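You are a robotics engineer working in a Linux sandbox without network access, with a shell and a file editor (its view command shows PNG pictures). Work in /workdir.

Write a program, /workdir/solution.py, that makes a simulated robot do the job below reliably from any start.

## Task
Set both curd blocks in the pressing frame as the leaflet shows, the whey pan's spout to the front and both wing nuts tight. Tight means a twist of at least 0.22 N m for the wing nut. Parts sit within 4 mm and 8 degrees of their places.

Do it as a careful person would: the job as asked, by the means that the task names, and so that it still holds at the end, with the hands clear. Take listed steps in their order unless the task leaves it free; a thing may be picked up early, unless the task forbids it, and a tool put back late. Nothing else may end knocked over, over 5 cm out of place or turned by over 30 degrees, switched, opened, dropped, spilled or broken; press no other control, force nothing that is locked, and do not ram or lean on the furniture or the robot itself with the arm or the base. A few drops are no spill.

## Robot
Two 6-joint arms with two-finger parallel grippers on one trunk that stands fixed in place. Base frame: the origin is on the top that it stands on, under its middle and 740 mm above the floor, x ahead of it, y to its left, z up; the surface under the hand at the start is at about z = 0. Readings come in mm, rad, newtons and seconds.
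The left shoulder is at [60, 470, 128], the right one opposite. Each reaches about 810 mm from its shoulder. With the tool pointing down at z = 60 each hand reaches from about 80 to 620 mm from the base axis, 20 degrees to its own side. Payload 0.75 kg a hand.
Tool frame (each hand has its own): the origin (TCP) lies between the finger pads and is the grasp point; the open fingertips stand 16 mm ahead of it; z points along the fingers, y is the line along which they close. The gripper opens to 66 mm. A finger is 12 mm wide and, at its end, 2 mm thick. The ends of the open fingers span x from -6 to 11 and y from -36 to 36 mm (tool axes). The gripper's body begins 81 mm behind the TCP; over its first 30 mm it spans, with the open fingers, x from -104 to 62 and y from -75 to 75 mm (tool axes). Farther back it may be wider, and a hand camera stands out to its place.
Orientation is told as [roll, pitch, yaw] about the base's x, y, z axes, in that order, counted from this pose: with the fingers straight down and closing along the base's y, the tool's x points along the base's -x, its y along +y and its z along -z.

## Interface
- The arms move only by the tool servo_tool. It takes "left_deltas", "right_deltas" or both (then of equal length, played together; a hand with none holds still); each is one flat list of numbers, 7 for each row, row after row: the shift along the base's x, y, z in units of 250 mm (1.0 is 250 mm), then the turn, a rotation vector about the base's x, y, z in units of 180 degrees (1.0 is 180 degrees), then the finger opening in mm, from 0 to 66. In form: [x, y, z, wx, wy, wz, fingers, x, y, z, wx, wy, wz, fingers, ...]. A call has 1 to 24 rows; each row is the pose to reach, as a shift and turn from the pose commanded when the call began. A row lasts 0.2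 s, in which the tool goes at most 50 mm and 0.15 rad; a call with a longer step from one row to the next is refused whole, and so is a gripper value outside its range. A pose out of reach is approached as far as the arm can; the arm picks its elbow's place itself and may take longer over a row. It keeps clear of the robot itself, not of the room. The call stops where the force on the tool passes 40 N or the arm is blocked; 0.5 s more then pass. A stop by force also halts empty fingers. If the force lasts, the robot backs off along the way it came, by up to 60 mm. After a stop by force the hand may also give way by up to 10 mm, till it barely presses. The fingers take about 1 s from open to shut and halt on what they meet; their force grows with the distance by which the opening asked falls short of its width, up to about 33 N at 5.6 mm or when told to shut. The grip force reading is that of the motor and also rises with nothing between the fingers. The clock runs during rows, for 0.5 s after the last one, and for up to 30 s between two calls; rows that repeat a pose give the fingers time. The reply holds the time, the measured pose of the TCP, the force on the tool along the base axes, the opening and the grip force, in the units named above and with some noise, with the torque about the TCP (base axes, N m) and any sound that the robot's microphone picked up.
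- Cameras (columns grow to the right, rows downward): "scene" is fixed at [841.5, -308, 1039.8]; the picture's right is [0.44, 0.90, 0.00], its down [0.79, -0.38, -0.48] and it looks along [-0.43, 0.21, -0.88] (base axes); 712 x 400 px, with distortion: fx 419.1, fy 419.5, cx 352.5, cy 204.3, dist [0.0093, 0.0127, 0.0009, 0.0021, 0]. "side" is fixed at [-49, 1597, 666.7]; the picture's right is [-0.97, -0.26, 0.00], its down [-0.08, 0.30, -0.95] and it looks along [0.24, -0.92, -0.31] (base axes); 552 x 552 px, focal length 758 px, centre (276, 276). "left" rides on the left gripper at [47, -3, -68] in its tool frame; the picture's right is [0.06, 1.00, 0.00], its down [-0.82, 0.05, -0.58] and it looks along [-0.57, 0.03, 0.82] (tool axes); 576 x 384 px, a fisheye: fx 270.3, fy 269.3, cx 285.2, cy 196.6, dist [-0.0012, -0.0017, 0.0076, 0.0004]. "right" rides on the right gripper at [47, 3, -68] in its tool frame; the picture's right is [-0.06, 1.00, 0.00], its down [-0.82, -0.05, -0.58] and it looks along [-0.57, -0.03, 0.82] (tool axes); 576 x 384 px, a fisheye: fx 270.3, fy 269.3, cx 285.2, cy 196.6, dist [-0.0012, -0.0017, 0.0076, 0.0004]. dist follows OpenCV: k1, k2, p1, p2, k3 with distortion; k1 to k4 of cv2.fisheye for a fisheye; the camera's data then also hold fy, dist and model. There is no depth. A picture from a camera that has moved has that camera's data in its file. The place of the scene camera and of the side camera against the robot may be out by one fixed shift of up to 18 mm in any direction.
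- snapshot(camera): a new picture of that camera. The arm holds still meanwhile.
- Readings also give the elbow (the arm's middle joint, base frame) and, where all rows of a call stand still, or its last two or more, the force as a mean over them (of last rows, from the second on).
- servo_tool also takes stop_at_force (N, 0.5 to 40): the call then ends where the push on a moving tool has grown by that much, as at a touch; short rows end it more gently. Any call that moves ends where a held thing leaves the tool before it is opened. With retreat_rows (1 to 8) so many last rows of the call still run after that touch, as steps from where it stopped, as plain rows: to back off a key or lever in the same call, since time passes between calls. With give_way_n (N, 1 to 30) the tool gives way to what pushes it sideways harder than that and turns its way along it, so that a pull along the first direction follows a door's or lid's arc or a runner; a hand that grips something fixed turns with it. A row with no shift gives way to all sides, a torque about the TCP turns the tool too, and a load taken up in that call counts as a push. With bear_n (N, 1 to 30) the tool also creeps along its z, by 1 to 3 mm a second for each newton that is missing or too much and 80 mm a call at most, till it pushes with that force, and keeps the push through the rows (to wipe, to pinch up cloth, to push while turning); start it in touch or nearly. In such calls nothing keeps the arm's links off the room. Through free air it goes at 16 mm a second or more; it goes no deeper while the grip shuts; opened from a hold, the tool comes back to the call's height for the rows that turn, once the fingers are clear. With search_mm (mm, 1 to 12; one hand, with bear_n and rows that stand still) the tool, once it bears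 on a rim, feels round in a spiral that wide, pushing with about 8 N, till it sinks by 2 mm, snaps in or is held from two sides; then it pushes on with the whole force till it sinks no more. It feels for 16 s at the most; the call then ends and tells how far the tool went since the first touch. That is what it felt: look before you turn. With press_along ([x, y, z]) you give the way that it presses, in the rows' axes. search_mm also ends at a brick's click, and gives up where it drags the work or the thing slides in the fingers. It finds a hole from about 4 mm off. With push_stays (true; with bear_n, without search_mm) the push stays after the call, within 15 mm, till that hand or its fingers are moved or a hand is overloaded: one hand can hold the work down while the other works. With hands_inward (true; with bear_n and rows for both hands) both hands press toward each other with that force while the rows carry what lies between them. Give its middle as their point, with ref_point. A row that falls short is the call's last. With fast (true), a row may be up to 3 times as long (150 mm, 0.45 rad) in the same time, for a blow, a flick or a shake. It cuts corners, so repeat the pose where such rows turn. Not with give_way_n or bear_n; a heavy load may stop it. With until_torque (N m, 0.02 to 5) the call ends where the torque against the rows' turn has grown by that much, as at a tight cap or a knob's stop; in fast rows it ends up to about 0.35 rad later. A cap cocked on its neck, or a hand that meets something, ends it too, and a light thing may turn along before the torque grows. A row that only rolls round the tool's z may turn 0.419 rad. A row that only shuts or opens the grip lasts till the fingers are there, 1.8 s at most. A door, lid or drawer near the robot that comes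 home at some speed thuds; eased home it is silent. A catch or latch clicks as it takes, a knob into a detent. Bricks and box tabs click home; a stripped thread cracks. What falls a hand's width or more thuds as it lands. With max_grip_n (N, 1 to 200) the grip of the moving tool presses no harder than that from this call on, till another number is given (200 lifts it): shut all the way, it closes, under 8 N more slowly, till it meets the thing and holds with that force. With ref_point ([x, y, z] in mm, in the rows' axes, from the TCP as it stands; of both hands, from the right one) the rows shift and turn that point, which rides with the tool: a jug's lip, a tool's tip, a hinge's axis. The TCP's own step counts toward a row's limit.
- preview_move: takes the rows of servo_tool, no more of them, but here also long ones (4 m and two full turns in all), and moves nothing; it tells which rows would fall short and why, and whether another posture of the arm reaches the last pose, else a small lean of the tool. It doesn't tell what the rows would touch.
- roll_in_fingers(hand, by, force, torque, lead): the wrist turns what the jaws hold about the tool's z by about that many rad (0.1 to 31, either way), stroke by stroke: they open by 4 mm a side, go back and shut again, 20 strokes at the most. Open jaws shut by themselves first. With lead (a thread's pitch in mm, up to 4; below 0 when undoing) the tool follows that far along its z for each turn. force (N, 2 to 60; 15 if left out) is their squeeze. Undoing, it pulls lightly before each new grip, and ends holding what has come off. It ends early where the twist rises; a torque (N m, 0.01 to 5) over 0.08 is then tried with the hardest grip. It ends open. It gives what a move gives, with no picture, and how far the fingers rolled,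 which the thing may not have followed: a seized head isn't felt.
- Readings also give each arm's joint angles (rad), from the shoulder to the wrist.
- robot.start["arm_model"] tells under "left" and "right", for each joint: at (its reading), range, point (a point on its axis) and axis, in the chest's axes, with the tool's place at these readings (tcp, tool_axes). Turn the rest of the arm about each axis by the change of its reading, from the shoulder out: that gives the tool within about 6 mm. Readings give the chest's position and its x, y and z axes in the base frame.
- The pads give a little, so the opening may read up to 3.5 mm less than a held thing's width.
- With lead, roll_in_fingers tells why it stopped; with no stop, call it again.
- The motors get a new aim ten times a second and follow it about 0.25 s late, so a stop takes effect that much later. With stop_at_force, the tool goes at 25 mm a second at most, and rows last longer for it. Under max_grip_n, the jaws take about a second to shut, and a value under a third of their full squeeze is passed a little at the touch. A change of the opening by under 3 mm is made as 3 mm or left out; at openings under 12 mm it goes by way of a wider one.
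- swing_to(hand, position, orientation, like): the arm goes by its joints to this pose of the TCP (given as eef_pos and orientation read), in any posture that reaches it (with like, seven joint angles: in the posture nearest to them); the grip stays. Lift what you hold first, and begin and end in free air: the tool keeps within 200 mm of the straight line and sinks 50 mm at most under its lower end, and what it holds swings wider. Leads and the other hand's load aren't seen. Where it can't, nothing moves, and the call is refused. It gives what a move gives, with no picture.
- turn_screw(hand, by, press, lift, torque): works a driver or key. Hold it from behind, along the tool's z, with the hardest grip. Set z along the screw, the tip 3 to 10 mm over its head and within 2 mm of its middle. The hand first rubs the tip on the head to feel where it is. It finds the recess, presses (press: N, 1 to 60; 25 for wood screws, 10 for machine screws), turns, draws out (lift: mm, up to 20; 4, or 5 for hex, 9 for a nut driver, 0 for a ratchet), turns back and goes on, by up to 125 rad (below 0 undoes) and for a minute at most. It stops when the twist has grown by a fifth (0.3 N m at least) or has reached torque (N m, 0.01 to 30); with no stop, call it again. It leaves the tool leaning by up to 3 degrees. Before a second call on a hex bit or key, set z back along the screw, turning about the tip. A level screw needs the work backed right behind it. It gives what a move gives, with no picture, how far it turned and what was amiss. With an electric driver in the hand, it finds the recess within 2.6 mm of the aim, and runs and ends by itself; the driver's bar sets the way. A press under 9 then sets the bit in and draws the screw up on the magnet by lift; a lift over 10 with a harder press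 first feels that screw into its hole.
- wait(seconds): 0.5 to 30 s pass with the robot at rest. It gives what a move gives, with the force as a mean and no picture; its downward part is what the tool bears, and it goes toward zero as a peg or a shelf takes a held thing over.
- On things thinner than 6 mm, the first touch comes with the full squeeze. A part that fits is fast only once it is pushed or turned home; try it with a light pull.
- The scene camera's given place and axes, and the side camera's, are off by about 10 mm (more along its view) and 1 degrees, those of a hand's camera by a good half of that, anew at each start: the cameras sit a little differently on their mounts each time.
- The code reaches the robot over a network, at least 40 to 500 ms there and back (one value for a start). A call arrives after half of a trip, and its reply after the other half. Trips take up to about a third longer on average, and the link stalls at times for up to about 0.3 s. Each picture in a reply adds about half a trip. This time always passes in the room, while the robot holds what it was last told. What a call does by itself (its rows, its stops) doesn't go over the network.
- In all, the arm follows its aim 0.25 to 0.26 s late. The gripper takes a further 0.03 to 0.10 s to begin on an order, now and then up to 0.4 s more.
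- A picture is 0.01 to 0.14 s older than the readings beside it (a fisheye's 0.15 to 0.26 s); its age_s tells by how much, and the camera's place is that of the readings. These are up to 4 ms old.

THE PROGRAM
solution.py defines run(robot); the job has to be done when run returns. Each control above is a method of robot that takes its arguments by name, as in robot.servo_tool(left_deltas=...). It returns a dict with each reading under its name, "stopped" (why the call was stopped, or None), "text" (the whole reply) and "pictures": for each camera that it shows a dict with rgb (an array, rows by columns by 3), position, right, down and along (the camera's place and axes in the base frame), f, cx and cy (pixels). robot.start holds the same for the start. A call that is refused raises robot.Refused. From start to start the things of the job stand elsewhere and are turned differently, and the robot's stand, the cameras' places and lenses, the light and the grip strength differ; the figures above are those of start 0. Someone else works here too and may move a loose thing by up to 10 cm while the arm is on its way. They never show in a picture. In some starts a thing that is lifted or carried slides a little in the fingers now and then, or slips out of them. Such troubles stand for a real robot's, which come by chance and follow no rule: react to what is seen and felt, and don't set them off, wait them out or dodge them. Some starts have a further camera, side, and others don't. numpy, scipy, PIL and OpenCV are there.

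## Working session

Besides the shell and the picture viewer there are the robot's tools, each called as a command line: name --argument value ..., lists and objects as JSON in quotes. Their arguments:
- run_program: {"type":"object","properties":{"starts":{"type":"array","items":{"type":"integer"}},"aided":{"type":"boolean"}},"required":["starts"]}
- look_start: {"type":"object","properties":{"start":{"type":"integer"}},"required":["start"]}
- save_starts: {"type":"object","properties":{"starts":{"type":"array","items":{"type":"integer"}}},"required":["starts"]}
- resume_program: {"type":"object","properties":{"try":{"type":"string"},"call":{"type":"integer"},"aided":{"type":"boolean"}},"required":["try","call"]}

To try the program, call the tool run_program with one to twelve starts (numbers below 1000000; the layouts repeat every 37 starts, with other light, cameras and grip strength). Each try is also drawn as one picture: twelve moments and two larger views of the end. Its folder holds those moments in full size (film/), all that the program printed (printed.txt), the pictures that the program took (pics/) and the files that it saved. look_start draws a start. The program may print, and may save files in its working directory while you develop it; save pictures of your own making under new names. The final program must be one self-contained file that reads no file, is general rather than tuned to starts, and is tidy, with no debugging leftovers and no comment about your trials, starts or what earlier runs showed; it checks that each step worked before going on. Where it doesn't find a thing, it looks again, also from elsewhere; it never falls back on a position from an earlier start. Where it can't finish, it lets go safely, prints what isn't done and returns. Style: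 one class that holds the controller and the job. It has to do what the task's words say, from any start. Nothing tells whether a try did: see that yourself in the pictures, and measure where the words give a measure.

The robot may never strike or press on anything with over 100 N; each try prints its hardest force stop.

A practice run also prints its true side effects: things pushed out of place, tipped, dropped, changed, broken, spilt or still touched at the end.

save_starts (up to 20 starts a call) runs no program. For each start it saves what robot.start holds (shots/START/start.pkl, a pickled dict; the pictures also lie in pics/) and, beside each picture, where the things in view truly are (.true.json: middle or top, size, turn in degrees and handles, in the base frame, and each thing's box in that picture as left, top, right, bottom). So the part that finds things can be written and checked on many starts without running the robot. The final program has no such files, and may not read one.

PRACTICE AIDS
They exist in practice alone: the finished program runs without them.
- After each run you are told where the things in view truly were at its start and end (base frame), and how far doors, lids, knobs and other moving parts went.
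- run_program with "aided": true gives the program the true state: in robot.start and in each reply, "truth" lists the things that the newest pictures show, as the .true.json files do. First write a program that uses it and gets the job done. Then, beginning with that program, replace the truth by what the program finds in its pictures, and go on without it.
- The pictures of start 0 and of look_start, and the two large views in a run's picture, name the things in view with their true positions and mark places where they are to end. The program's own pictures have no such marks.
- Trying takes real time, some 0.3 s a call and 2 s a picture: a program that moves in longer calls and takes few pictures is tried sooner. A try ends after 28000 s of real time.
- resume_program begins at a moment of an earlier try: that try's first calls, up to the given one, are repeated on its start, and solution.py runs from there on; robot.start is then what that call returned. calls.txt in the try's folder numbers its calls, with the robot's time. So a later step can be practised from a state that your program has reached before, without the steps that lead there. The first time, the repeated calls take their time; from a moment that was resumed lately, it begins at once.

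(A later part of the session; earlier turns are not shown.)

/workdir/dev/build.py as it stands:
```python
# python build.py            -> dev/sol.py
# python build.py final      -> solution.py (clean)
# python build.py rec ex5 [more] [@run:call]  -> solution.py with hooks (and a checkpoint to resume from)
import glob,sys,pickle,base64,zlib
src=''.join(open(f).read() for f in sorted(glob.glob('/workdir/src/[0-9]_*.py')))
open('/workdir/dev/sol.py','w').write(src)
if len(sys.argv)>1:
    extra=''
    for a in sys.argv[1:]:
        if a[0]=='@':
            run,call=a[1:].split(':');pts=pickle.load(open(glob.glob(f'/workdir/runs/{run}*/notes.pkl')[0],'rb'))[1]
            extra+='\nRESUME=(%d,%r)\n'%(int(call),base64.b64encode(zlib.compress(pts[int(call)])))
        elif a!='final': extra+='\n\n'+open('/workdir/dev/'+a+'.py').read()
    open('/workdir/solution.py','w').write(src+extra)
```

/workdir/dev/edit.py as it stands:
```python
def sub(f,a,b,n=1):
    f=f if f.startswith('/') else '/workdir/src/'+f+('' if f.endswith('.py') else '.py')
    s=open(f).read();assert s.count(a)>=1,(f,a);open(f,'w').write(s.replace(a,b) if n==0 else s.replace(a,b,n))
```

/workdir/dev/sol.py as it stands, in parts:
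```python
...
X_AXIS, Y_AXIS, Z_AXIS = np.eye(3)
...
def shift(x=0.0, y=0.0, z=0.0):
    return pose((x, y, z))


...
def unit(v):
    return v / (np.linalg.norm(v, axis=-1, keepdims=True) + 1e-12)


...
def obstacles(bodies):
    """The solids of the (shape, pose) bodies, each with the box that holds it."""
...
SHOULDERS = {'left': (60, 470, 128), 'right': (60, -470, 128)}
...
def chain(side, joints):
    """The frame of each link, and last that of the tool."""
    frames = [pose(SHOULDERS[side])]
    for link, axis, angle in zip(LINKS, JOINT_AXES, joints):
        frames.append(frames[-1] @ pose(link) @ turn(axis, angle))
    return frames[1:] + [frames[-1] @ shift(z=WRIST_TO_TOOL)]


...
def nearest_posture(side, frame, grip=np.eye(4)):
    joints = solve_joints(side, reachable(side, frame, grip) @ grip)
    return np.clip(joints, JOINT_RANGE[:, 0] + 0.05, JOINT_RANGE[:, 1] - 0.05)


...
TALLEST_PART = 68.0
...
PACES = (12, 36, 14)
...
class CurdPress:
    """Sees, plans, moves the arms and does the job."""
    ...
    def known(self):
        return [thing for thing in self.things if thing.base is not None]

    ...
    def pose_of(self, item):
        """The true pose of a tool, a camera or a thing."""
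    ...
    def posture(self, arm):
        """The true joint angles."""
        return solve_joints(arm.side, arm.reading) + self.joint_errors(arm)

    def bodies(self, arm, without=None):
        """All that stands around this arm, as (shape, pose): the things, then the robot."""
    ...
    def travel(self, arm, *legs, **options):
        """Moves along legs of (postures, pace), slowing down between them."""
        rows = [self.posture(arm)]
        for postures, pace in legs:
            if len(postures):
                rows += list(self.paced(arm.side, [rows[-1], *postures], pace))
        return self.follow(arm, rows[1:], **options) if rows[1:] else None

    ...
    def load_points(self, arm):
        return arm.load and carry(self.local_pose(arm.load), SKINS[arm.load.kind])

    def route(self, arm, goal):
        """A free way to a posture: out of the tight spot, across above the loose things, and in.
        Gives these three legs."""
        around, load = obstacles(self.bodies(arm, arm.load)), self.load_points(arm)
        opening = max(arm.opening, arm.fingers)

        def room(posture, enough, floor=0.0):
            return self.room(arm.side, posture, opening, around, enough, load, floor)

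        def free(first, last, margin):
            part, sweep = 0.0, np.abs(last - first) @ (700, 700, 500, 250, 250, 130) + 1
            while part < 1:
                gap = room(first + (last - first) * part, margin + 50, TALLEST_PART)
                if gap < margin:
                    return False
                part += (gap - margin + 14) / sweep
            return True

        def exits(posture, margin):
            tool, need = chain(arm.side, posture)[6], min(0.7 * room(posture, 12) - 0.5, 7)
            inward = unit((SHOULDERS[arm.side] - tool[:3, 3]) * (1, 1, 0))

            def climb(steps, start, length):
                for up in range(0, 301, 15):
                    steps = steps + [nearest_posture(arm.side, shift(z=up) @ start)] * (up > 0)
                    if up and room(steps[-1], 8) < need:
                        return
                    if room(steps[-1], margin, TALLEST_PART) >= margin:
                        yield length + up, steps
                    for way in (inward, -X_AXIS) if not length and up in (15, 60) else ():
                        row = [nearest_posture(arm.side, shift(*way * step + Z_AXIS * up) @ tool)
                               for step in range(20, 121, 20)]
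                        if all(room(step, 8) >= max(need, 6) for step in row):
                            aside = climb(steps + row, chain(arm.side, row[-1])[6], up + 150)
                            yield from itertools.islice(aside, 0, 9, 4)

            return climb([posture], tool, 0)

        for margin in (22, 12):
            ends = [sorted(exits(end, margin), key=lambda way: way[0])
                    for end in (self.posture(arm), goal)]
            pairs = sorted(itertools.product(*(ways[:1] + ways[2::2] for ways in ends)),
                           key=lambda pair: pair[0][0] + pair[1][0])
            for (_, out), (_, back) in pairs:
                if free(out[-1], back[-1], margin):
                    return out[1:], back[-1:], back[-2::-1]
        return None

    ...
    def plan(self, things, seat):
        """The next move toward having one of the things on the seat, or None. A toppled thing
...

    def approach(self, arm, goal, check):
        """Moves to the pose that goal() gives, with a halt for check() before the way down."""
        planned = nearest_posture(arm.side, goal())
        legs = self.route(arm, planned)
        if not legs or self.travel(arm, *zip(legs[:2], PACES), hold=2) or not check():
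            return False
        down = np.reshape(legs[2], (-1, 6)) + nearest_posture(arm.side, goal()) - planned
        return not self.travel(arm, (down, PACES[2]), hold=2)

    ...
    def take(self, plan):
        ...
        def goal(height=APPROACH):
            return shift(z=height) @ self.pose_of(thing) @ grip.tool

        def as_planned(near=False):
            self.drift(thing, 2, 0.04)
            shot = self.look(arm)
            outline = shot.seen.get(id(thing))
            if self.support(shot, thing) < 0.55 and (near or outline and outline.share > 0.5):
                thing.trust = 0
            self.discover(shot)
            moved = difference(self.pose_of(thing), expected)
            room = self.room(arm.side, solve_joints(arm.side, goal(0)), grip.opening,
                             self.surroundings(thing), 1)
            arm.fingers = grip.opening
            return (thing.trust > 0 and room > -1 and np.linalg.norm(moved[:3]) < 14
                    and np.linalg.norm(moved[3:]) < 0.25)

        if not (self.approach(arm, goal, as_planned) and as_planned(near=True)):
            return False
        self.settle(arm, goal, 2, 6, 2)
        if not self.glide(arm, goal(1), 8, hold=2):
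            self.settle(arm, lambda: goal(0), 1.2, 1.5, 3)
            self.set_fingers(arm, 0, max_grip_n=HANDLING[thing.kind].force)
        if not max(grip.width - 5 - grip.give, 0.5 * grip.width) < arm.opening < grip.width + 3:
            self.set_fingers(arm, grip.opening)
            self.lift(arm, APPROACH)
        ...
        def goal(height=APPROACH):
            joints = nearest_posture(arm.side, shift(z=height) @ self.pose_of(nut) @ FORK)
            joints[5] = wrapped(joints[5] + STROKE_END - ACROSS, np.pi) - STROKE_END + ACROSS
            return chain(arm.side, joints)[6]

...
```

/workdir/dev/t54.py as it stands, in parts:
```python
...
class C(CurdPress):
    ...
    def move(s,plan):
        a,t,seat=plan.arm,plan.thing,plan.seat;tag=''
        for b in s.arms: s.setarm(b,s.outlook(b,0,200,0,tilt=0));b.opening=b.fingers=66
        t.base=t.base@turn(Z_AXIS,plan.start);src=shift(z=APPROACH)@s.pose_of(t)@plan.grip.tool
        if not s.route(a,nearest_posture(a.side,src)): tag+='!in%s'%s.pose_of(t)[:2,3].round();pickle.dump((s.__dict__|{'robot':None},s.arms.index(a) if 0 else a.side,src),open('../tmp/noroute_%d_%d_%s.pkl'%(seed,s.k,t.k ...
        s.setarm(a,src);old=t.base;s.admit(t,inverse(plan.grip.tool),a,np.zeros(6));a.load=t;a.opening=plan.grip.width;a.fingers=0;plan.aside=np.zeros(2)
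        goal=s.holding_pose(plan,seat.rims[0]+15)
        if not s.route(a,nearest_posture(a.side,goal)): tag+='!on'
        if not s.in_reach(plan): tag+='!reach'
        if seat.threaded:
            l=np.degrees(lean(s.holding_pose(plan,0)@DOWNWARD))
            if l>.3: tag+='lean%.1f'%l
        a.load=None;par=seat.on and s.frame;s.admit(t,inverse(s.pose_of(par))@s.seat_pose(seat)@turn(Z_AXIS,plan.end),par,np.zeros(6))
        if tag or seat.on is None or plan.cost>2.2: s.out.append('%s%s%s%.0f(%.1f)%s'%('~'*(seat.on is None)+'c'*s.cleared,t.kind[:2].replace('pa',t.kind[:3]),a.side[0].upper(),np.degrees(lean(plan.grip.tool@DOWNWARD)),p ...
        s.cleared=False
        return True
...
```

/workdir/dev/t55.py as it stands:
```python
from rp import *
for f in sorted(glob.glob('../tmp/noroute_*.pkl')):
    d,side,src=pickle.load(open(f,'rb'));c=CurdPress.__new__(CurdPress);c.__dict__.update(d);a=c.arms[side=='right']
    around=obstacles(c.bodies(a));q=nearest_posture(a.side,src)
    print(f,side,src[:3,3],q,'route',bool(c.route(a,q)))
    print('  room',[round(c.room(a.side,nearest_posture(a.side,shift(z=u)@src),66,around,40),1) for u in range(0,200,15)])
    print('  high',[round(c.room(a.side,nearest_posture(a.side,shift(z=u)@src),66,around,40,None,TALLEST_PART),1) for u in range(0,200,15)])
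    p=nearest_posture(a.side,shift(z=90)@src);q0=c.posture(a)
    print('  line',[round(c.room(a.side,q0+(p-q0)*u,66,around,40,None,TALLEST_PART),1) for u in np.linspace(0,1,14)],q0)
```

```bash
cd /workdir/dev; export OPENBLAS_NUM_THREADS=1; python - <<'E'
from edit import sub
sub('5_plan','''    def route(self, arm, goal):
        """A free way to a posture: out of the tight spot, across above the loose things, and in.
        Gives these three legs."""
        around, load = obstacles(self.bodies(arm, arm.load)), self.load_points(arm)
        opening = max(arm.opening, arm.fingers)

        def room(posture, enough, floor=0.0):
            return self.room(arm.side, posture, opening, around, enough, load, floor)

        def free(first, last, margin):
            part, sweep = 0.0, np.abs(last - first) @ (700, 700, 500, 250, 250, 130) + 1
            while part < 1:
                gap = room(first + (last - first) * part, margin + 50, TALLEST_PART)
                if gap < margin:
                    return False
                part += (gap - margin + 14) / sweep
            return True

        def exits(posture, margin):
            tool, need = chain(arm.side, posture)[6], min(0.7 * room(posture, 12) - 0.5, 7)
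            inward = unit((SHOULDERS[arm.side] - tool[:3, 3]) * (1, 1, 0))

            def climb(steps, start, length):
                for up in range(0, 301, 15):
                    steps = steps + [nearest_posture(arm.side, shift(z=up) @ start)] * (up > 0)
                    if up and room(steps[-1], 8) < need:
                        return
                    if room(steps[-1], margin, TALLEST_PART) >= margin:
                        yield length + up, steps
                    for way in (inward, -X_AXIS) if not length and up in (15, 60) else ():
                        row = [nearest_posture(arm.side, shift(*way * step + Z_AXIS * up) @ tool)
                               for step in range(20, 121, 20)]
                        if all(room(step, 8) >= max(need, 6) for step in row):
                            aside = climb(steps + row, chain(arm.side, row[-1])[6], up + 150)
                            yield from itertools.islice(aside, 0, 9, 4)

            return climb([posture], tool, 0)

        for margin in (22, 12):
            ends = [sorted(exits(end, margin), key=lambda way: way[0])
                    for end in (self.posture(arm), goal)]
''','''    def route(self, arm, goal, last_opening=None):
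        """A free way to a posture: out of the tight spot, across above the loose things, and in.
        Gives these three legs. The fingers may have another opening on the last."""
        around, load = obstacles(self.bodies(arm, arm.load)), self.load_points(arm)
        first_opening = max(arm.opening, arm.fingers)

        def room(posture, enough, floor=TALLEST_PART, opening=first_opening):
            return self.room(arm.side, posture, opening, around, enough, load, floor)

        def free(first, last, margin):
            part, sweep = 0.0, np.abs(last - first) @ (700, 700, 500, 250, 250, 130) + 1
            while part < 1:
                gap = room(first + (last - first) * part, margin + 50)
                if gap < margin:
                    return False
                part += (gap - margin + min(margin, 14)) / sweep
            return True

        def exits(posture, opening, margin):
            tool = chain(arm.side, posture)[6]
            need = min(0.7 * room(posture, 12, 0, opening) - 0.5, 7)
            inward = unit((SHOULDERS[arm.side] - tool[:3, 3]) * (1, 1, 0))

            def climb(steps, start, length):
                for up in range(0, 301, 15):
                    steps = steps + [nearest_posture(arm.side, shift(z=up) @ start)] * (up > 0)
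                    if up and room(steps[-1], 8, 0, opening) < need:
                        return
                    if room(steps[-1], margin) >= margin:
                        yield length + up, steps
                    for way in SIDESTEPS + [inward] if not length and up in (15, 60) else ():
                        row = [nearest_posture(arm.side, shift(*way * step + Z_AXIS * up) @ tool)
                               for step in range(20, 121, 20)]
                        if all(room(step, 8, 0, opening) >= max(need, 6) for step in row):
                            aside = climb(steps + row, chain(arm.side, row[-1])[6], up + 150)
                            yield from itertools.islice(aside, 0, 9, 4)

            return climb([posture], tool, 0)

        for margin in (22, 12, 6):
            ends = [sorted(exits(*end, margin), key=lambda way: way[0]) for end in (
                (self.posture(arm), first_opening), (goal, last_opening or first_opening))]
''')
sub('5_plan','for way in SIDESTEPS + [inward] if not length and up in (15, 60) else ():','for way in (inward, -X_AXIS, X_AXIS) if not length and up in (15, 60) else ():')
sub('6_skills','''    def approach(self, arm, goal, check):
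        """Moves to the pose that goal() gives, with a halt for check() before the way down."""
        planned = nearest_posture(arm.side, goal())
        legs = self.route(arm, planned)
        if not legs or self.travel(arm, *zip(legs[:2], PACES), hold=2) or not check():
            return False
''','''    def approach(self, arm, goal, check, opening=None):
        """Moves to the pose that goal() gives, with a halt for check() before the way down,
        on which the fingers take up the opening."""
        planned = nearest_posture(arm.side, goal())
        legs = self.route(arm, planned, opening)
        if not legs or self.travel(arm, *zip(legs[:2], PACES), hold=2) or not check():
            return False
        arm.fingers = opening or arm.fingers
''')
sub('6_skills','''            arm.fingers = grip.opening
            return (thing.trust > 0''','''            return (thing.trust > 0''')
sub('6_skills','self.approach(arm, goal, as_planned) and','self.approach(arm, goal, as_planned, grip.opening) and')
sub('/workdir/dev/t54.py','if not s.route(a,nearest_posture(a.side,src)):','if not s.route(a,nearest_posture(a.side,src),plan.grip.opening):')
sub('/workdir/dev/t55.py','bool(c.route(a,q))','bool(c.route(a,q,43))')
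E
python build.py; time python t55.py | grep route; rm ../tmp/noroute_*; for s in 0 1 2 3; do python t54.py $s 2 | grep -E '!|STUCK'; done
```

```text
../tmp/noroute_0_12_pad.pkl right [113.69   4.38  52.42] [1.4  0.48 1.49 0.15 1.14 1.81] route True
../tmp/noroute_0_5_spring.pkl right [ 661.58 -169.23   62.09] [0.31 0.88 0.96 0.8  0.81 1.95] route False
../tmp/noroute_1_28_pad.pkl right [112.41  75.39  53.  ] [ 1.47  0.77  0.96 -0.    1.41  1.44] route True
../tmp/noroute_2_25_pad.pkl right [125.   -23.09  52.42] [ 1.47  0.37  1.67 -0.12  1.01 -2.24] route False
../tmp/noroute_3_5_spring.pkl right [ 666.25 -175.05   62.09] [0.3  0.89 0.93 0.79 0.83 1.95] route False
5 [370, 60] 10s: ~cuR0(0.0) spR48(3.0)!in[ 666. -161.]
5 [370, 60] 9s: ~cuR0(0.0) spR48(3.1)!in[ 674. -168.]
17 [370, 60] 7s: ~guR16(1.4) ~cuR0(0.0) STUCK the bar cannot be reached [array([704., 444.])]
5 [370, 60] 11s: ~cuR0(0.0) spR48(2.9)!in[ 663. -159.] ~nuR0(0.2)
5 [370, 60] 9s: ~cuR0(0.0) spR48(3.0)!in[ 671. -166.] ~nuR0(0.2)
real	0m1.545s
user	0m1.347s
sys	0m0.086s
```

```bash
cd /workdir/dev; export OPENBLAS_NUM_THREADS=1; cat > t56.py <<'E'
from rp import *
f=sorted(glob.glob('../tmp/noroute_*_5_*.pkl'))[0]
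d,side,src=pickle.load(open(f,'rb'));c=CurdPress.__new__(CurdPress);c.__dict__.update(d);a=c.arms[side=='right']
print(src)
for t in c.known():
    around=obstacles([(t.shape,c.pose_of(t))])
    r=[round(float(c.room(a.side,nearest_posture(a.side,shift(z=u)@src),43,around,40,None,-100)),1) for u in range(-30,120,15)]
    if min(r)<40: print(t.kind,c.pose_of(t)[:3,3],r)
E
python t56.py; cat rp.py | head -40
```

```text
[[   0.31    0.88    0.35  661.58]
 [   0.59   -0.47    0.66 -169.23]
 [   0.74    0.     -0.67   62.09]
 [   0.      0.      0.      1.  ]]
leaflet [671.17  66.4    0.  ] [9.8, 8.0, 5.6, 3.0, 0.7, -1.1, 4.7, 13.1, 19.8, 19.8]
spring [ 666.17 -160.6     0.  ] [7.5, 7.5, 13.1, 28.1, 40.0, 40.0, 40.0, 40.0, 40.0, 40.0]
# tolerant replay of a recorded run from one of its checkpoints
from viz import *
import glob,sys
class Stop(Exception): pass
class Player:
    class Refused(Exception): pass
    def __init__(s,log,i,stop): s.log,s.i,s.stop=log,i,stop;s.last=next(r for n,k,r in log[i::-1] if n!='snapshot');s.c=None
    def snapshot(s,camera):
        while s.log[s.i+1][0]!='snapshot': s.i+=1;s.last=s.log[s.i][2];s.c.take_readings(s.last)
        s.i+=1
        if s.i>s.stop: raise Stop
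        return unpack(s.log[s.i][2])
    def move(s,**k):
        if s.i+1>s.stop: raise Stop
        if s.log[s.i+1][0]!='snapshot': s.i+=1;s.last=s.log[s.i][2]
        return s.last
    servo_tool=swing_to=move
def points(run): return pickle.load(open('/workdir/runs/'+run.replace('_','_start')+'/notes.pkl','rb'))[1]
def restore(run,call,stop=10**6,cls=CurdPress):
    d=run.replace('_','_start');log=readlog(d);pts=points(run)
    c=cls.__new__(cls);c.__dict__.update(pickle.loads(pts[call]));c.robot=Player(log,call,stop);c.robot.c=c
    for t in c.things: t.shape=SHAPES[t.kind]
    return c
def trace(run): return open('/workdir/runs/'+run.replace('_','_start')+'/trace.txt').read().split('\n')
def marks(run,kind): return [int(l.split()[0]) for l in trace(run) if l.endswith('CHECKPOINT '+kind)]
def seat_args(c,kind):
    I=c.installed;k=sum(t.kind==kind for t in I);of=lambda n:[t for t in I if t.kind==n]
    if kind=='pan': return c.frame,shift(z=20)
    if kind=='guide': return I[0],shift(z=4)
    if kind=='mould': return I[1],shift(y=(RING_Y,-RING_Y)[k])
    if kind=='curd': return of('mould')[k],shift(z=4)
    if kind=='follower': return of('mould')[k],shift(z=50)
    if kind=='spring': return of('follower')[k],shift(z=12)
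    if kind=='pad': return of('spring')[k],shift(z=32)
    if kind=='bar': return c.frame,shift(z=SHOULDER_Z)
    return c.frame,shift(0,SIDES[k]*STUD_Y,STUD_TOP-3)
```

```bash
cd /workdir/dev; export OPENBLAS_NUM_THREADS=1; python - <<'E'
from edit import sub
sub('5_plan','if not length and up in (15, 60) else ():','if not length and up in (0, 15, 60) else ():')
E
python build.py; rm ../tmp/noroute_*; for s in "0 0" "1 3" "2 3" "3 3" "2 1"; do python t54.py $s | grep -E '!|STUCK'; done
```

```text
28 [320, 10] 6s: STUCK the bar cannot be reached [array([415.,  35.])]
31 [370, -90] 11s: ~panL0(0.0) ~guL0(0.0) padR24(1.6)!on ~baL8(0.2) ~nuR8(0.5) nuL0(4.8)lean5.0
Still running in the background as job /tmp/bash_jobs.1000/fd8604fd3d68 (pid 9601).
```

```bash
cat /tmp/bash_jobs.1000/fd8604fd3d68/stdout; cat /tmp/bash_jobs.1000/fd8604fd3d68/rc; ps aux | grep t54 | head -3; ls /workdir/tmp/noroute_*
```

```text
28 [320, 10] 6s: STUCK the bar cannot be reached [array([415.,  35.])]
31 [370, -90] 11s: ~panL0(0.0) ~guL0(0.0) padR24(1.6)!on ~baL8(0.2) ~nuR8(0.5) nuL0(4.8)lean5.0
21 [320, -90] 6s: STUCK the bar cannot be reached [array([413.,  22.])]
1
agent     9662  0.0  0.0   4320  2604 ?        S    07:18   0:00 grep t54ls: cannot access '/workdir/tmp/noroute_*': No such file or directory
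```

```bash
cd /workdir/dev; python build.py rec ex5; cp -r ../src ../tmp/src_v5; python -c "
import ast;ast.parse(open('/workdir/solution.py').read())"
```

```text
(no output)
```

run_program --starts '[68,71,73,69,47,61,72,42,49,37,38,39]'

```text
start 68: the program ran to its end; ended at 1179 s after 659 calls; force stops 0; side effects: none; picture: runs/031_start68/film.png
truly, at the start (base frame, mm): whey pan middle [286.0, 198.0, 9.0], turned -72.0 degrees; mould guide middle [433.0, 140.0, 15.0], turned -94.0 degrees; baby mould middle [462.0, -94.0, 33.0], turned -22.0 degrees; curd block middle [470.0, -309.0, 23.0], turned -97.0 degrees; mould follower middle [167.0, -211.0, 18.0], turned 103.0 degrees; press spring middle [356.0, -511.0, 20.0], turned 31.0 degrees; spring pad middle [408.0, 290.0, 9.0], turned -77.0 degrees; baby mould middle [586.0, -415.0, 33.0], turned -166.0 degrees; curd block middle [380.0, -409.0, 23.0], turned -108.0 degrees; mould follower middle [257.0, -118.0, 18.0], turned -106.0 degrees; press spring middle [285.0, -425.0, 20.0], turned -101.0 degrees; spring pad middle [52.0, 80.0, 9.0], turned -154.0 degrees; pressing bar middle [536.0, 185.0, 9.0], turned -83.0 degrees; wing nut middle [336.0, -327.0, 13.0], turned -72.0 degrees; wing nut middle [183.0, -427.0, 13.0], turned -58.0 degrees; leaflet middle [688.0, -64.0, 133.0], turned -91.0 degrees
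truly, at the end (base frame, mm): whey pan middle [354.0, -89.0, 29.0], turned -90.0 degrees; mould guide middle [371.0, -88.0, 39.0], turned -89.0 degrees; baby mould middle [371.0, -137.0, 57.0], turned -6.0 degrees; curd block middle [372.0, -135.0, 51.0], turned -78.0 degrees; mould follower middle [370.0, -41.0, 92.0], turned 89.0 degrees; press spring middle [370.0, -136.0, 106.0], turned 79.0 degrees; spring pad middle [369.0, -39.0, 127.0], turned -77.0 degrees; baby mould middle [370.0, -41.0, 57.0], turned -119.0 degrees; curd block middle [370.0, -42.0, 51.0], turned -62.0 degrees; mould follower middle [370.0, -137.0, 92.0], turned -120.0 degrees; press spring middle [370.0, -39.0, 106.0], turned -56.0 degrees; spring pad middle [370.0, -136.0, 127.0], turned -168.0 degrees; pressing bar middle [370.0, -91.0, 146.0], turned -90.0 degrees; wing nut middle [370.0, -198.0, 167.0], turned -177.0 degrees; wing nut middle [183.0, -427.0, 13.0], turned -58.0 degrees
Not done, as the nut does not go into its seat. Not in place: nut. Wing nuts not tight: 1.
calls 659 cpu 98 14 1

start 71: the program ran to its end; ended at 1400 s after 833 calls; force stops 1, the hardest at 40 N; side effects: none; picture: runs/031_start71/film.png
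truly, at the start (base frame, mm): whey pan middle [257.0, 147.0, 9.0], turned -70.0 degrees; mould guide middle [418.0, 237.0, 15.0], turned 96.0 degrees; baby mould middle [471.0, -110.0, 33.0], turned 22.0 degrees; curd block middle [458.0, -260.0, 23.0], turned -35.0 degrees; mould follower middle [268.0, -26.0, 18.0], turned -25.0 degrees; press spring middle [369.0, -449.0, 20.0], turned -65.0 degrees; spring pad middle [253.0, 414.0, 9.0], turned 35.0 degrees; baby mould middle [533.0, -369.0, 33.0], turned 112.0 degrees; curd block middle [416.0, -382.0, 23.0], turned 156.0 degrees; mould follower middle [224.0, -149.0, 18.0], turned -6.0 degrees; press spring middle [386.0, -614.0, 20.0], turned 84.0 degrees; spring pad middle [408.0, 371.0, 9.0], turned 170.0 degrees; pressing bar middle [535.0, 140.0, 9.0], turned -90.0 degrees; wing nut middle [344.0, -296.0, 13.0], turned -89.0 degrees; wing nut middle [148.0, -283.0, 13.0], turned -70.0 degrees; leaflet middle [676.0, -87.0, 133.0], turned -91.0 degrees
truly, at the end (base frame, mm): whey pan middle [353.0, -91.0, 29.0], turned -90.0 degrees; mould guide middle [371.0, -90.0, 39.0], turned -91.0 degrees; baby mould middle [370.0, -137.0, 57.0], turned -55.0 degrees; curd block middle [370.0, -137.0, 51.0], turned -11.0 degrees; mould follower middle [370.0, -41.0, 92.0], turned -40.0 degrees; press spring middle [370.0, -40.0, 106.0], turned -5.0 degrees; spring pad middle [370.0, -138.0, 127.0], turned -174.0 degrees; baby mould middle [371.0, -42.0, 57.0], turned 157.0 degrees; curd block middle [370.0, -42.0, 51.0], turned -160.0 degrees; mould follower middle [371.0, -138.0, 92.0], turned -17.0 degrees; press spring middle [371.0, -137.0, 106.0], turned 144.0 degrees; spring pad middle [369.0, -40.0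, 127.0], turned 157.0 degrees; pressing bar middle [370.0, -90.0, 146.0], turned -90.0 degrees; wing nut middle [370.0, 18.0, 167.0], turned 42.0 degrees; wing nut middle [370.0, -198.0, 167.0], turned 11.0 degrees
calls 833 cpu 94 15 2

start 73: the program ran to its end; ended at 1660 s after 848 calls; force stops 0; side effects: none; picture: runs/031_start73/film.png
truly, at the start (base frame, mm): whey pan middle [175.0, 130.0, 9.0], turned -94.0 degrees; mould guide middle [325.0, 166.0, 15.0], turned -109.0 degrees; baby mould middle [460.0, -77.0, 33.0], turned 76.0 degrees; curd block middle [509.0, -245.0, 23.0], turned -114.0 degrees; mould follower middle [258.0, -247.0, 18.0], turned -172.0 degrees; press spring middle [296.0, -345.0, 20.0], turned 55.0 degrees; spring pad middle [168.0, 268.0, 9.0], turned -33.0 degrees; baby mould middle [291.0, -563.0, 33.0], turned 138.0 degrees; curd block middle [504.0, -414.0, 23.0], turned -118.0 degrees; mould follower middle [255.0, -48.0, 18.0], turned 91.0 degrees; press spring middle [429.0, -267.0, 20.0], turned 93.0 degrees; spring pad middle [299.0, 346.0, 9.0], turned -135.0 degrees; pressing bar middle [504.0, 197.0, 9.0], turned 91.0 degrees; wing nut middle [192.0, -198.0, 13.0], turned -111.0 degrees; wing nut middle [224.0, -318.0, 13.0], turned -112.0 degrees; leaflet middle [676.0, -81.0, 133.0], turned -90.0 degrees
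truly, at the end (base frame, mm): whey pan middle [353.0, -89.0, 29.0], turned -90.0 degrees; mould guide middle [370.0, -89.0, 39.0], turned 90.0 degrees; baby mould middle [370.0, -137.0, 57.0], turned 77.0 degrees; curd block middle [371.0, -136.0, 51.0], turned -102.0 degrees; mould follower middle [371.0, -137.0, 92.0], turned 175.0 degrees; press spring middle [370.0, -41.0, 106.0], turned 86.0 degrees; spring pad middle [371.0, -138.0, 127.0], turned 177.0 degrees; baby mould middle [370.0, -42.0, 57.0], turned -148.0 degrees; curd block middle [370.0, -43.0, 51.0], turned -73.0 degrees; mould follower middle [370.0, -42.0, 92.0], turned 91.0 degrees; press spring middle [371.0, -137.0, 106.0], turned 139.0 degrees; spring pad middle [370.0, -41.0, 127.0], turned 136.0 degrees; pressing bar middle [370.0, -91.0, 146.0], turned 90.0 degrees; wing nut middle [370.0, 18.0, 167.0], turned 88.0 degrees; wing nut middle [370.0, -198.0, 167.0], turned 12.0 degrees
calls 848 cpu 115 15 2

start 69: the program ran to its end; ended at 1511 s after 836 calls; force stops 0; side effects: none; picture: runs/031_start69/film.png
truly, at the start (base frame, mm): whey pan middle [299.0, 248.0, 9.0], turned -76.0 degrees; mould guide middle [463.0, 169.0, 15.0], turned -80.0 degrees; baby mould middle [468.0, -73.0, 33.0], turned 38.0 degrees; curd block middle [371.0, -244.0, 23.0], turned -76.0 degrees; mould follower middle [526.0, -473.0, 18.0], turned -38.0 degrees; press spring middle [170.0, -19.0, 20.0], turned 63.0 degrees; spring pad middle [136.0, 332.0, 9.0], turned 62.0 degrees; baby mould middle [341.0, -351.0, 33.0], turned 144.0 degrees; curd block middle [469.0, -365.0, 23.0], turned -100.0 degrees; mould follower middle [312.0, -494.0, 18.0], turned -177.0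 degrees; press spring middle [84.0, -240.0, 20.0], turned 73.0 degrees; spring pad middle [99.0, 137.0, 9.0], turned 155.0 degrees; pressing bar middle [597.0, 333.0, 9.0], turned -95.0 degrees; wing nut middle [297.0, -165.0, 13.0], turned -53.0 degrees; wing nut middle [200.0, -259.0, 13.0], turned -84.0 degrees; leaflet middle [671.0, -47.0, 133.0], turned -90.0 degrees
truly, at the end (base frame, mm): whey pan middle [354.0, -40.0, 29.0], turned -90.0 degrees; mould guide middle [370.0, -40.0, 39.0], turned -90.0 degrees; baby mould middle [370.0, -88.0, 57.0], turned -37.0 degrees; curd block middle [369.0, 6.0, 51.0], turned -59.0 degrees; mould follower middle [370.0, 8.0, 92.0], turned 21.0 degrees; press spring middle [370.0, 8.0, 106.0], turned 34.0 degrees; spring pad middle [372.0, -89.0, 127.0], turned -103.0 degrees; baby mould middle [370.0, 7.0, 57.0], turned -172.0 degrees; curd block middle [370.0, -90.0, 51.0], turned -56.0 degrees; mould follower middle [370.0, -89.0, 92.0], turned -117.0 degrees; press spring middle [371.0, -89.0, 106.0], turned 42.0 degrees; spring pad middle [370.0, 8.0, 127.0], turned -161.0 degrees; pressing bar middle [371.0, -39.0, 146.0], turned -90.0 degrees; wing nut middle [370.0, 68.0, 167.0], turned 86.0 degrees; wing nut middle [370.0, -148.0, 169.0], turned -13.0 degrees
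calls 836 cpu 113 15 2

start 47: the program ran to its end; ended at 1373 s after 742 calls; force stops 0; side effects: none; picture: runs/031_start47/film.png
truly, at the start (base frame, mm): whey pan middle [283.0, 262.0, 9.0], turned -88.0 degrees; mould guide middle [419.0, 198.0, 15.0], turned -79.0 degrees; baby mould middle [482.0, -236.0, 33.0], turned -17.0 degrees; curd block middle [479.0, -146.0, 23.0], turned 0.0 degrees; mould follower middle [467.0, -31.0, 18.0], turned 7.0 degrees; press spring middle [246.0, -204.0, 20.0], turned -1.0 degrees; spring pad middle [441.0, 345.0, 9.0], turned 135.0 degrees; baby mould middle [588.0, -362.0, 33.0], turned 24.0 degrees; curd block middle [449.0, -395.0, 23.0], turned -107.0 degrees; mould follower middle [129.0, -78.0, 18.0], turned -69.0 degrees; press spring middle [186.0, -490.0, 20.0], turned -56.0 degrees; spring pad middle [99.0, 272.0, 9.0], turned -103.0 degrees; pressing bar middle [534.0, 243.0, 9.0], turned 95.0 degrees; wing nut middle [379.0, -238.0, 13.0], turned -125.0 degrees; wing nut middle [160.0, -227.0, 13.0], turned -61.0 degrees
truly, at the end (base frame, mm): whey pan middle [354.0, -41.0, 29.0], turned -90.0 degrees; mould guide middle [370.0, -41.0, 39.0], turned 91.0 degrees; baby mould middle [370.0, -88.0, 57.0], turned 14.0 degrees; curd block middle [368.0, 5.0, 51.0], turned 17.0 degrees; mould follower middle [370.0, -88.0, 92.0], turned -99.0 degrees; press spring middle [369.0, 8.0, 106.0], turned 0.0 degrees; spring pad middle [369.0, 9.0, 127.0], turned 120.0 degrees; baby mould middle [369.0, 7.0, 57.0], turned 70.0 degrees; curd block middle [370.0, -88.0, 51.0], turned -78.0 degrees; mould follower middle [369.0, 7.0, 92.0], turned -98.0 degrees; press spring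 middle [371.0, -88.0, 106.0], turned 96.0 degrees; spring pad middle [370.0, -87.0, 127.0], turned 107.0 degrees; pressing bar middle [370.0, -41.0, 146.0], turned 90.0 degrees; wing nut middle [370.0, 68.0, 167.0], turned 120.0 degrees; wing nut middle [370.0, -148.0, 167.0], turned 16.0 degrees
calls 742 cpu 83 15 2

start 61: the program ran to its end; ended at 1200 s after 675 calls; force stops 0; side effects: none; picture: runs/031_start61/film.png
truly, at the start (base frame, mm): whey pan middle [294.0, 255.0, 9.0], turned -90.0 degrees; mould guide middle [474.0, 333.0, 15.0], turned 130.0 degrees; baby mould middle [531.0, -264.0, 33.0], turned 78.0 degrees; curd block middle [402.0, -211.0, 23.0], turned -120.0 degrees; mould follower middle [171.0, 21.0, 18.0], turned -89.0 degrees; press spring middle [626.0, -336.0, 20.0], turned 45.0 degrees; spring pad middle [152.0, 353.0, 9.0], turned 73.0 degrees; baby mould middle [510.0, -149.0, 33.0], turned 138.0 degrees; curd block middle [431.0, -317.0, 23.0], turned -128.0 degrees; mould follower middle [201.0, -372.0, 18.0], turned -163.0 degrees; press spring middle [404.0, -517.0, 20.0], turned 47.0 degrees; spring pad middle [132.0, 152.0, 9.0], turned -19.0 degrees; pressing bar middle [479.0, 76.0, 9.0], turned 121.0 degrees; wing nut middle [341.0, -306.0, 13.0], turned -125.0 degrees; wing nut middle [133.0, -283.0, 13.0], turned -52.0 degrees
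truly, at the end (base frame, mm): whey pan middle [352.0, -40.0, 29.0], turned -90.0 degrees; mould guide middle [370.0, -40.0, 39.0], turned -90.0 degrees; baby mould middle [369.0, -88.0, 57.0], turned 77.0 degrees; curd block middle [368.0, -90.0, 51.0], turned -58.0 degrees; mould follower middle [369.0, 8.0, 92.0], turned -120.0 degrees; press spring middle [369.0, 9.0, 106.0], turned 88.0 degrees; spring pad middle [370.0, -88.0, 127.0], turned -104.0 degrees; baby mould middle [369.0, 8.0, 57.0], turned 168.0 degrees; curd block middle [369.0, 7.0, 51.0], turned -100.0 degrees; mould follower middle [370.0, -88.0, 92.0], turned -150.0 degrees; press spring middle [370.0, -88.0, 106.0], turned 107.0 degrees; spring pad middle [369.0, 9.0, 127.0], turned 10.0 degrees; pressing bar middle [371.0, -40.0, 146.0], turned 90.0 degrees; wing nut middle [370.0, -148.0, 167.0], turned 17.0 degrees; wing nut middle [370.0, 68.0, 167.0], turned 91.0 degrees
calls 675 cpu 81 15 2

start 72: the program ran to its end; ended at 1217 s after 691 calls; force stops 0; side effects: none; picture: runs/031_start72/film.png
truly, at the start (base frame, mm): whey pan middle [301.0, 256.0, 9.0], turned -79.0 degrees; mould guide middle [439.0, 273.0, 15.0], turned -90.0 degrees; baby mould middle [498.0, -312.0, 33.0], turned -57.0 degrees; curd block middle [496.0, -133.0, 23.0], turned -21.0 degrees; mould follower middle [277.0, 42.0, 18.0], turned 95.0 degrees; press spring middle [250.0, -82.0, 20.0], turned -46.0 degrees; spring pad middle [332.0, 408.0, 9.0], turned -161.0 degrees; baby mould middle [339.0, -346.0, 33.0], turned 155.0 degrees; curd block middle [405.0, -225.0, 23.0], turned -85.0 degrees; mould follower middle [417.0, -496.0, 18.0], turned -24.0 degrees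; press spring middle [287.0, -219.0, 20.0], turned -90.0 degrees; spring pad middle [150.0, 131.0, 9.0], turned -74.0 degrees; pressing bar middle [526.0, 84.0, 9.0], turned -87.0 degrees; wing nut middle [167.0, -218.0, 13.0], turned -59.0 degrees; wing nut middle [240.0, -385.0, 13.0], turned -66.0 degrees; leaflet middle [678.0, -69.0, 133.0], turned -90.0 degrees
truly, at the end (base frame, mm): whey pan middle [354.0, -39.0, 29.0], turned -90.0 degrees; mould guide middle [370.0, -40.0, 39.0], turned 90.0 degrees; baby mould middle [370.0, 7.0, 57.0], turned 3.0 degrees; curd block middle [370.0, 7.0, 51.0], turned -10.0 degrees; mould follower middle [370.0, 8.0, 92.0], turned 79.0 degrees; press spring middle [370.0, 9.0, 106.0], turned -62.0 degrees; spring pad middle [370.0, -88.0, 127.0], turned -11.0 degrees; baby mould middle [370.0, -87.0, 57.0], turned 153.0 degrees; curd block middle [371.0, -86.0, 51.0], turned -35.0 degrees; mould follower middle [370.0, -87.0, 92.0], turned 33.0 degrees; press spring middle [371.0, -87.0, 106.0], turned -121.0 degrees; spring pad middle [370.0, 8.0, 127.0], turned -105.0 degrees; pressing bar middle [371.0, -40.0, 146.0], turned -90.0 degrees; wing nut middle [370.0, -148.0, 167.0], turned 18.0 degrees; wing nut middle [370.0, 68.0, 167.0], turned 60.0 degrees
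calls 691 cpu 82 15 2

start 42: the program ran to its end; ended at 1574 s after 717 calls; force stops 1, the hardest at 40 N; side effects: none; picture: runs/031_start42/film.png
truly, at the start (base frame, mm): whey pan middle [327.0, 351.0, 9.0], turned -95.0 degrees; mould guide middle [196.0, 129.0, 15.0], turned 158.0 degrees; baby mould middle [454.0, -424.0, 33.0], turned -2.0 degrees; curd block middle [362.0, -148.0, 23.0], turned -106.0 degrees; mould follower middle [467.0, -141.0, 18.0], turned -72.0 degrees; press spring middle [280.0, -236.0, 20.0], turned 17.0 degrees; spring pad middle [165.0, 367.0, 9.0], turned -180.0 degrees; baby mould middle [127.0, -346.0, 33.0], turned 64.0 degrees; curd block middle [377.0, -268.0, 23.0], turned -65.0 degrees; mould follower middle [653.0, -245.0, 18.0], turned 99.0 degrees; press spring middle [670.0, -167.0, 20.0], turned -133.0 degrees; spring pad middle [305.0, 522.0, 9.0], turned -135.0 degrees; pressing bar middle [508.0, 296.0, 9.0], turned -103.0 degrees; wing nut middle [231.0, -35.0, 13.0], turned 131.0 degrees; wing nut middle [277.0, -140.0, 13.0], turned 82.0 degrees
truly, at the end (base frame, mm): whey pan middle [352.0, 60.0, 29.0], turned -90.0 degrees; mould guide middle [369.0, 60.0, 39.0], turned -89.0 degrees; baby mould middle [368.0, 107.0, 57.0], turned 1.0 degrees; curd block middle [371.0, 12.0, 51.0], turned -88.0 degrees; mould follower middle [369.0, 13.0, 92.0], turned -180.0 degrees; press spring middle [369.0, 12.0, 106.0], turned -122.0 degrees; spring pad middle [370.0, 12.0, 127.0], turned -60.0 degrees; baby mould middle [369.0, 12.0, 57.0], turned 170.0 degrees; curd block middle [366.0, 108.0, 51.0], turned 10.0 degrees; mould follower middle [368.0, 107.0, 92.0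], turned 131.0 degrees; press spring middle [369.0, 107.0, 106.0], turned -119.0 degrees; spring pad middle [368.0, 108.0, 127.0], turned 166.0 degrees; pressing bar middle [370.0, 60.0, 146.0], turned -90.0 degrees; wing nut middle [370.0, -48.0, 167.0], turned -155.0 degrees; wing nut middle [370.0, 168.0, 167.0], turned 86.0 degrees
calls 717 cpu 90 15 2

start 49: the program ran to its end; ended at 1284 s after 661 calls; force stops 0; side effects: none; picture: runs/031_start49/film.png
truly, at the start (base frame, mm): whey pan middle [279.0, 220.0, 9.0], turned -98.0 degrees; mould guide middle [425.0, 185.0, 15.0], turned -87.0 degrees; baby mould middle [322.0, -375.0, 33.0], turned 106.0 degrees; curd block middle [332.0, -294.0, 23.0], turned -83.0 degrees; mould follower middle [509.0, -29.0, 18.0], turned -60.0 degrees; press spring middle [295.0, -220.0, 20.0], turned -36.0 degrees; spring pad middle [117.0, 6.0, 9.0], turned 123.0 degrees; baby mould middle [551.0, -481.0, 33.0], turned 159.0 degrees; curd block middle [414.0, -365.0, 23.0], turned -87.0 degrees; mould follower middle [272.0, -26.0, 18.0], turned 134.0 degrees; press spring middle [324.0, -449.0, 20.0], turned -61.0 degrees; spring pad middle [458.0, 355.0, 9.0], turned -14.0 degrees; pressing bar middle [528.0, 195.0, 9.0], turned -93.0 degrees; wing nut middle [143.0, -204.0, 13.0], turned -112.0 degrees; wing nut middle [238.0, -233.0, 13.0], turned -82.0 degrees
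truly, at the end (base frame, mm): whey pan middle [354.0, -39.0, 29.0], turned -90.0 degrees; mould guide middle [372.0, -39.0, 39.0], turned 90.0 degrees; baby mould middle [371.0, 8.0, 57.0], turned 134.0 degrees; curd block middle [370.0, 8.0, 51.0], turned -66.0 degrees; mould follower middle [370.0, -88.0, 92.0], turned -121.0 degrees; press spring middle [371.0, -88.0, 106.0], turned -66.0 degrees; spring pad middle [371.0, -89.0, 127.0], turned -177.0 degrees; baby mould middle [371.0, -87.0, 57.0], turned -172.0 degrees; curd block middle [371.0, -88.0, 51.0], turned -56.0 degrees; mould follower middle [370.0, 8.0, 92.0], turned 179.0 degrees; press spring middle [371.0, 9.0, 106.0], turned -17.0 degrees; spring pad middle [370.0, 9.0, 127.0], turned -45.0 degrees; pressing bar middle [370.0, -40.0, 146.0], turned -90.0 degrees; wing nut middle [370.0, 68.0, 167.0], turned 91.0 degrees; wing nut middle [370.0, -148.0, 167.0], turned 15.0 degrees
calls 661 cpu 77 15 2

start 37: the program ran to its end; ended at 1190 s after 669 calls; force stops 0; side effects: none; picture: runs/031_start37/film.png
truly, at the start (base frame, mm): whey pan middle [269.0, 236.0, 9.0], turned -96.0 degrees; mould guide middle [424.0, 214.0, 15.0], turned 63.0 degrees; baby mould middle [462.0, -181.0, 33.0], turned 122.0 degrees; curd block middle [348.0, -289.0, 23.0], turned -72.0 degrees; mould follower middle [678.0, -317.0, 18.0], turned -125.0 degrees; press spring middle [270.0, -559.0, 20.0], turned 52.0 degrees; spring pad middle [258.0, -12.0, 9.0], turned 103.0 degrees; baby mould middle [503.0, -342.0, 33.0], turned -9.0 degrees; curd block middle [425.0, -328.0, 23.0], turned -92.0 degrees; mould follower middle [150.0, -351.0, 18.0], turned 15.0 degrees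; press spring middle [439.0, -410.0, 20.0], turned 47.0 degrees; spring pad middle [281.0, 426.0, 9.0], turned -151.0 degrees; pressing bar middle [469.0, 384.0, 9.0], turned 2.0 degrees; wing nut middle [218.0, -244.0, 13.0], turned -81.0 degrees; wing nut middle [266.0, -344.0, 13.0], turned -109.0 degrees; leaflet middle [664.0, 49.0, 133.0], turned -95.0 degrees
truly, at the end (base frame, mm): whey pan middle [353.0, -41.0, 29.0], turned -90.0 degrees; mould guide middle [370.0, -42.0, 39.0], turned -89.0 degrees; baby mould middle [371.0, -89.0, 57.0], turned 153.0 degrees; curd block middle [370.0, -89.0, 51.0], turned -62.0 degrees; mould follower middle [370.0, 7.0, 92.0], turned -77.0 degrees; press spring middle [370.0, 8.0, 106.0], turned 131.0 degrees; spring pad middle [370.0, 8.0, 127.0], turned 88.0 degrees; baby mould middle [369.0, 7.0, 57.0], turned 23.0 degrees; curd block middle [368.0, 7.0, 51.0], turned -64.0 degrees; mould follower middle [371.0, -89.0, 92.0], turned -14.0 degrees; press spring middle [371.0, -90.0, 106.0], turned 94.0 degrees; spring pad middle [371.0, -91.0, 127.0], turned -16.0 degrees; pressing bar middle [370.0, -41.0, 146.0], turned 90.0 degrees; wing nut middle [370.0, 68.0, 167.0], turned 93.0 degrees; wing nut middle [370.0, -148.0, 167.0], turned 17.0 degrees
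calls 669 cpu 71 15 2

start 38: the program ran to its end; ended at 1383 s after 737 calls; force stops 0; side effects: none; picture: runs/031_start38/film.png
truly, at the start (base frame, mm): whey pan middle [257.0, 140.0, 9.0], turned -106.0 degrees; mould guide middle [423.0, 239.0, 15.0], turned -101.0 degrees; baby mould middle [328.0, -337.0, 33.0], turned 87.0 degrees; curd block middle [497.0, -235.0, 23.0], turned -121.0 degrees; mould follower middle [231.0, -458.0, 18.0], turned 85.0 degrees; press spring middle [343.0, -571.0, 20.0], turned -125.0 degrees; spring pad middle [210.0, 433.0, 9.0], turned -17.0 degrees; baby mould middle [410.0, -468.0, 33.0], turned 42.0 degrees; curd block middle [412.0, -376.0, 23.0], turned -102.0 degrees; mould follower middle [506.0, -46.0, 18.0], turned -40.0 degrees; press spring middle [239.0, -69.0, 20.0], turned 18.0 degrees; spring pad middle [431.0, 407.0, 9.0], turned 114.0 degrees; pressing bar middle [524.0, 184.0, 9.0], turned -95.0 degrees; wing nut middle [172.0, -203.0, 13.0], turned -83.0 degrees; wing nut middle [144.0, -296.0, 13.0], turned 128.0 degrees
truly, at the end (base frame, mm): whey pan middle [354.0, -41.0, 29.0], turned -90.0 degrees; mould guide middle [370.0, -41.0, 39.0], turned 90.0 degrees; baby mould middle [370.0, -88.0, 57.0], turned 102.0 degrees; curd block middle [371.0, -87.0, 51.0], turned -78.0 degrees; mould follower middle [370.0, 7.0, 92.0], turned 174.0 degrees; press spring middle [370.0, 9.0, 106.0], turned -64.0 degrees; spring pad middle [371.0, -89.0, 127.0], turned 132.0 degrees; baby mould middle [370.0, 7.0, 57.0], turned 103.0 degrees; curd block middle [369.0, 6.0, 51.0], turned -57.0 degrees; mould follower middle [371.0, -88.0, 92.0], turned -100.0 degrees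; press spring middle [372.0, -88.0, 106.0], turned 11.0 degrees; spring pad middle [369.0, 9.0, 127.0], turned 39.0 degrees; pressing bar middle [370.0, -41.0, 146.0], turned -90.0 degrees; wing nut middle [370.0, -148.0, 167.0], turned 14.0 degrees; wing nut middle [370.0, 68.0, 167.0], turned -88.0 degrees
calls 737 cpu 88 15 2

start 39: the program ran to its end; ended at 1415 s after 713 calls; force stops 0; side effects: none; picture: runs/031_start39/film.png
truly, at the start (base frame, mm): whey pan middle [293.0, 230.0, 9.0], turned -90.0 degrees; mould guide middle [493.0, 210.0, 15.0], turned -89.0 degrees; baby mould middle [419.0, -386.0, 33.0], turned 77.0 degrees; curd block middle [314.0, -284.0, 23.0], turned -94.0 degrees; mould follower middle [196.0, -30.0, 18.0], turned 157.0 degrees; press spring middle [295.0, -194.0, 20.0], turned 129.0 degrees; spring pad middle [193.0, 325.0, 9.0], turned -119.0 degrees; baby mould middle [500.0, -477.0, 33.0], turned 152.0 degrees; curd block middle [438.0, -295.0, 23.0], turned -100.0 degrees; mould follower middle [405.0, -567.0, 18.0], turned -85.0 degrees; press spring middle [205.0, -434.0, 20.0], turned 109.0 degrees; spring pad middle [275.0, 4.0, 9.0], turned 85.0 degrees; pressing bar middle [481.0, 386.0, 9.0], turned -170.0 degrees; wing nut middle [171.0, -199.0, 13.0], turned -108.0 degrees; wing nut middle [237.0, -271.0, 13.0], turned -43.0 degrees; leaflet middle [630.0, -119.0, 133.0], turned -80.0 degrees
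truly, at the end (base frame, mm): whey pan middle [353.0, -40.0, 29.0], turned -90.0 degrees; mould guide middle [370.0, -41.0, 39.0], turned 91.0 degrees; baby mould middle [370.0, -88.0, 57.0], turned 106.0 degrees; curd block middle [369.0, 5.0, 51.0], turned -64.0 degrees; mould follower middle [370.0, 8.0, 92.0], turned 141.0 degrees; press spring middle [370.0, -88.0, 106.0], turned 164.0 degrees; spring pad middle [368.0, 9.0, 127.0], turned -135.0 degrees; baby mould middle [369.0, 7.0, 57.0], turned -148.0 degrees; curd block middle [371.0, -87.0, 51.0], turned -64.0 degrees; mould follower middle [371.0, -88.0, 92.0], turned -11.0 degrees; press spring middle [369.0, 8.0, 106.0], turned -56.0 degrees; spring pad middle [371.0, -88.0, 127.0], turned 55.0 degrees; pressing bar middle [370.0, -39.0, 146.0], turned -90.0 degrees; wing nut middle [370.0, -148.0, 167.0], turned 17.0 degrees; wing nut middle [370.0, 68.0, 167.0], turned 90.0 degrees
calls 713 cpu 83 15 2
```

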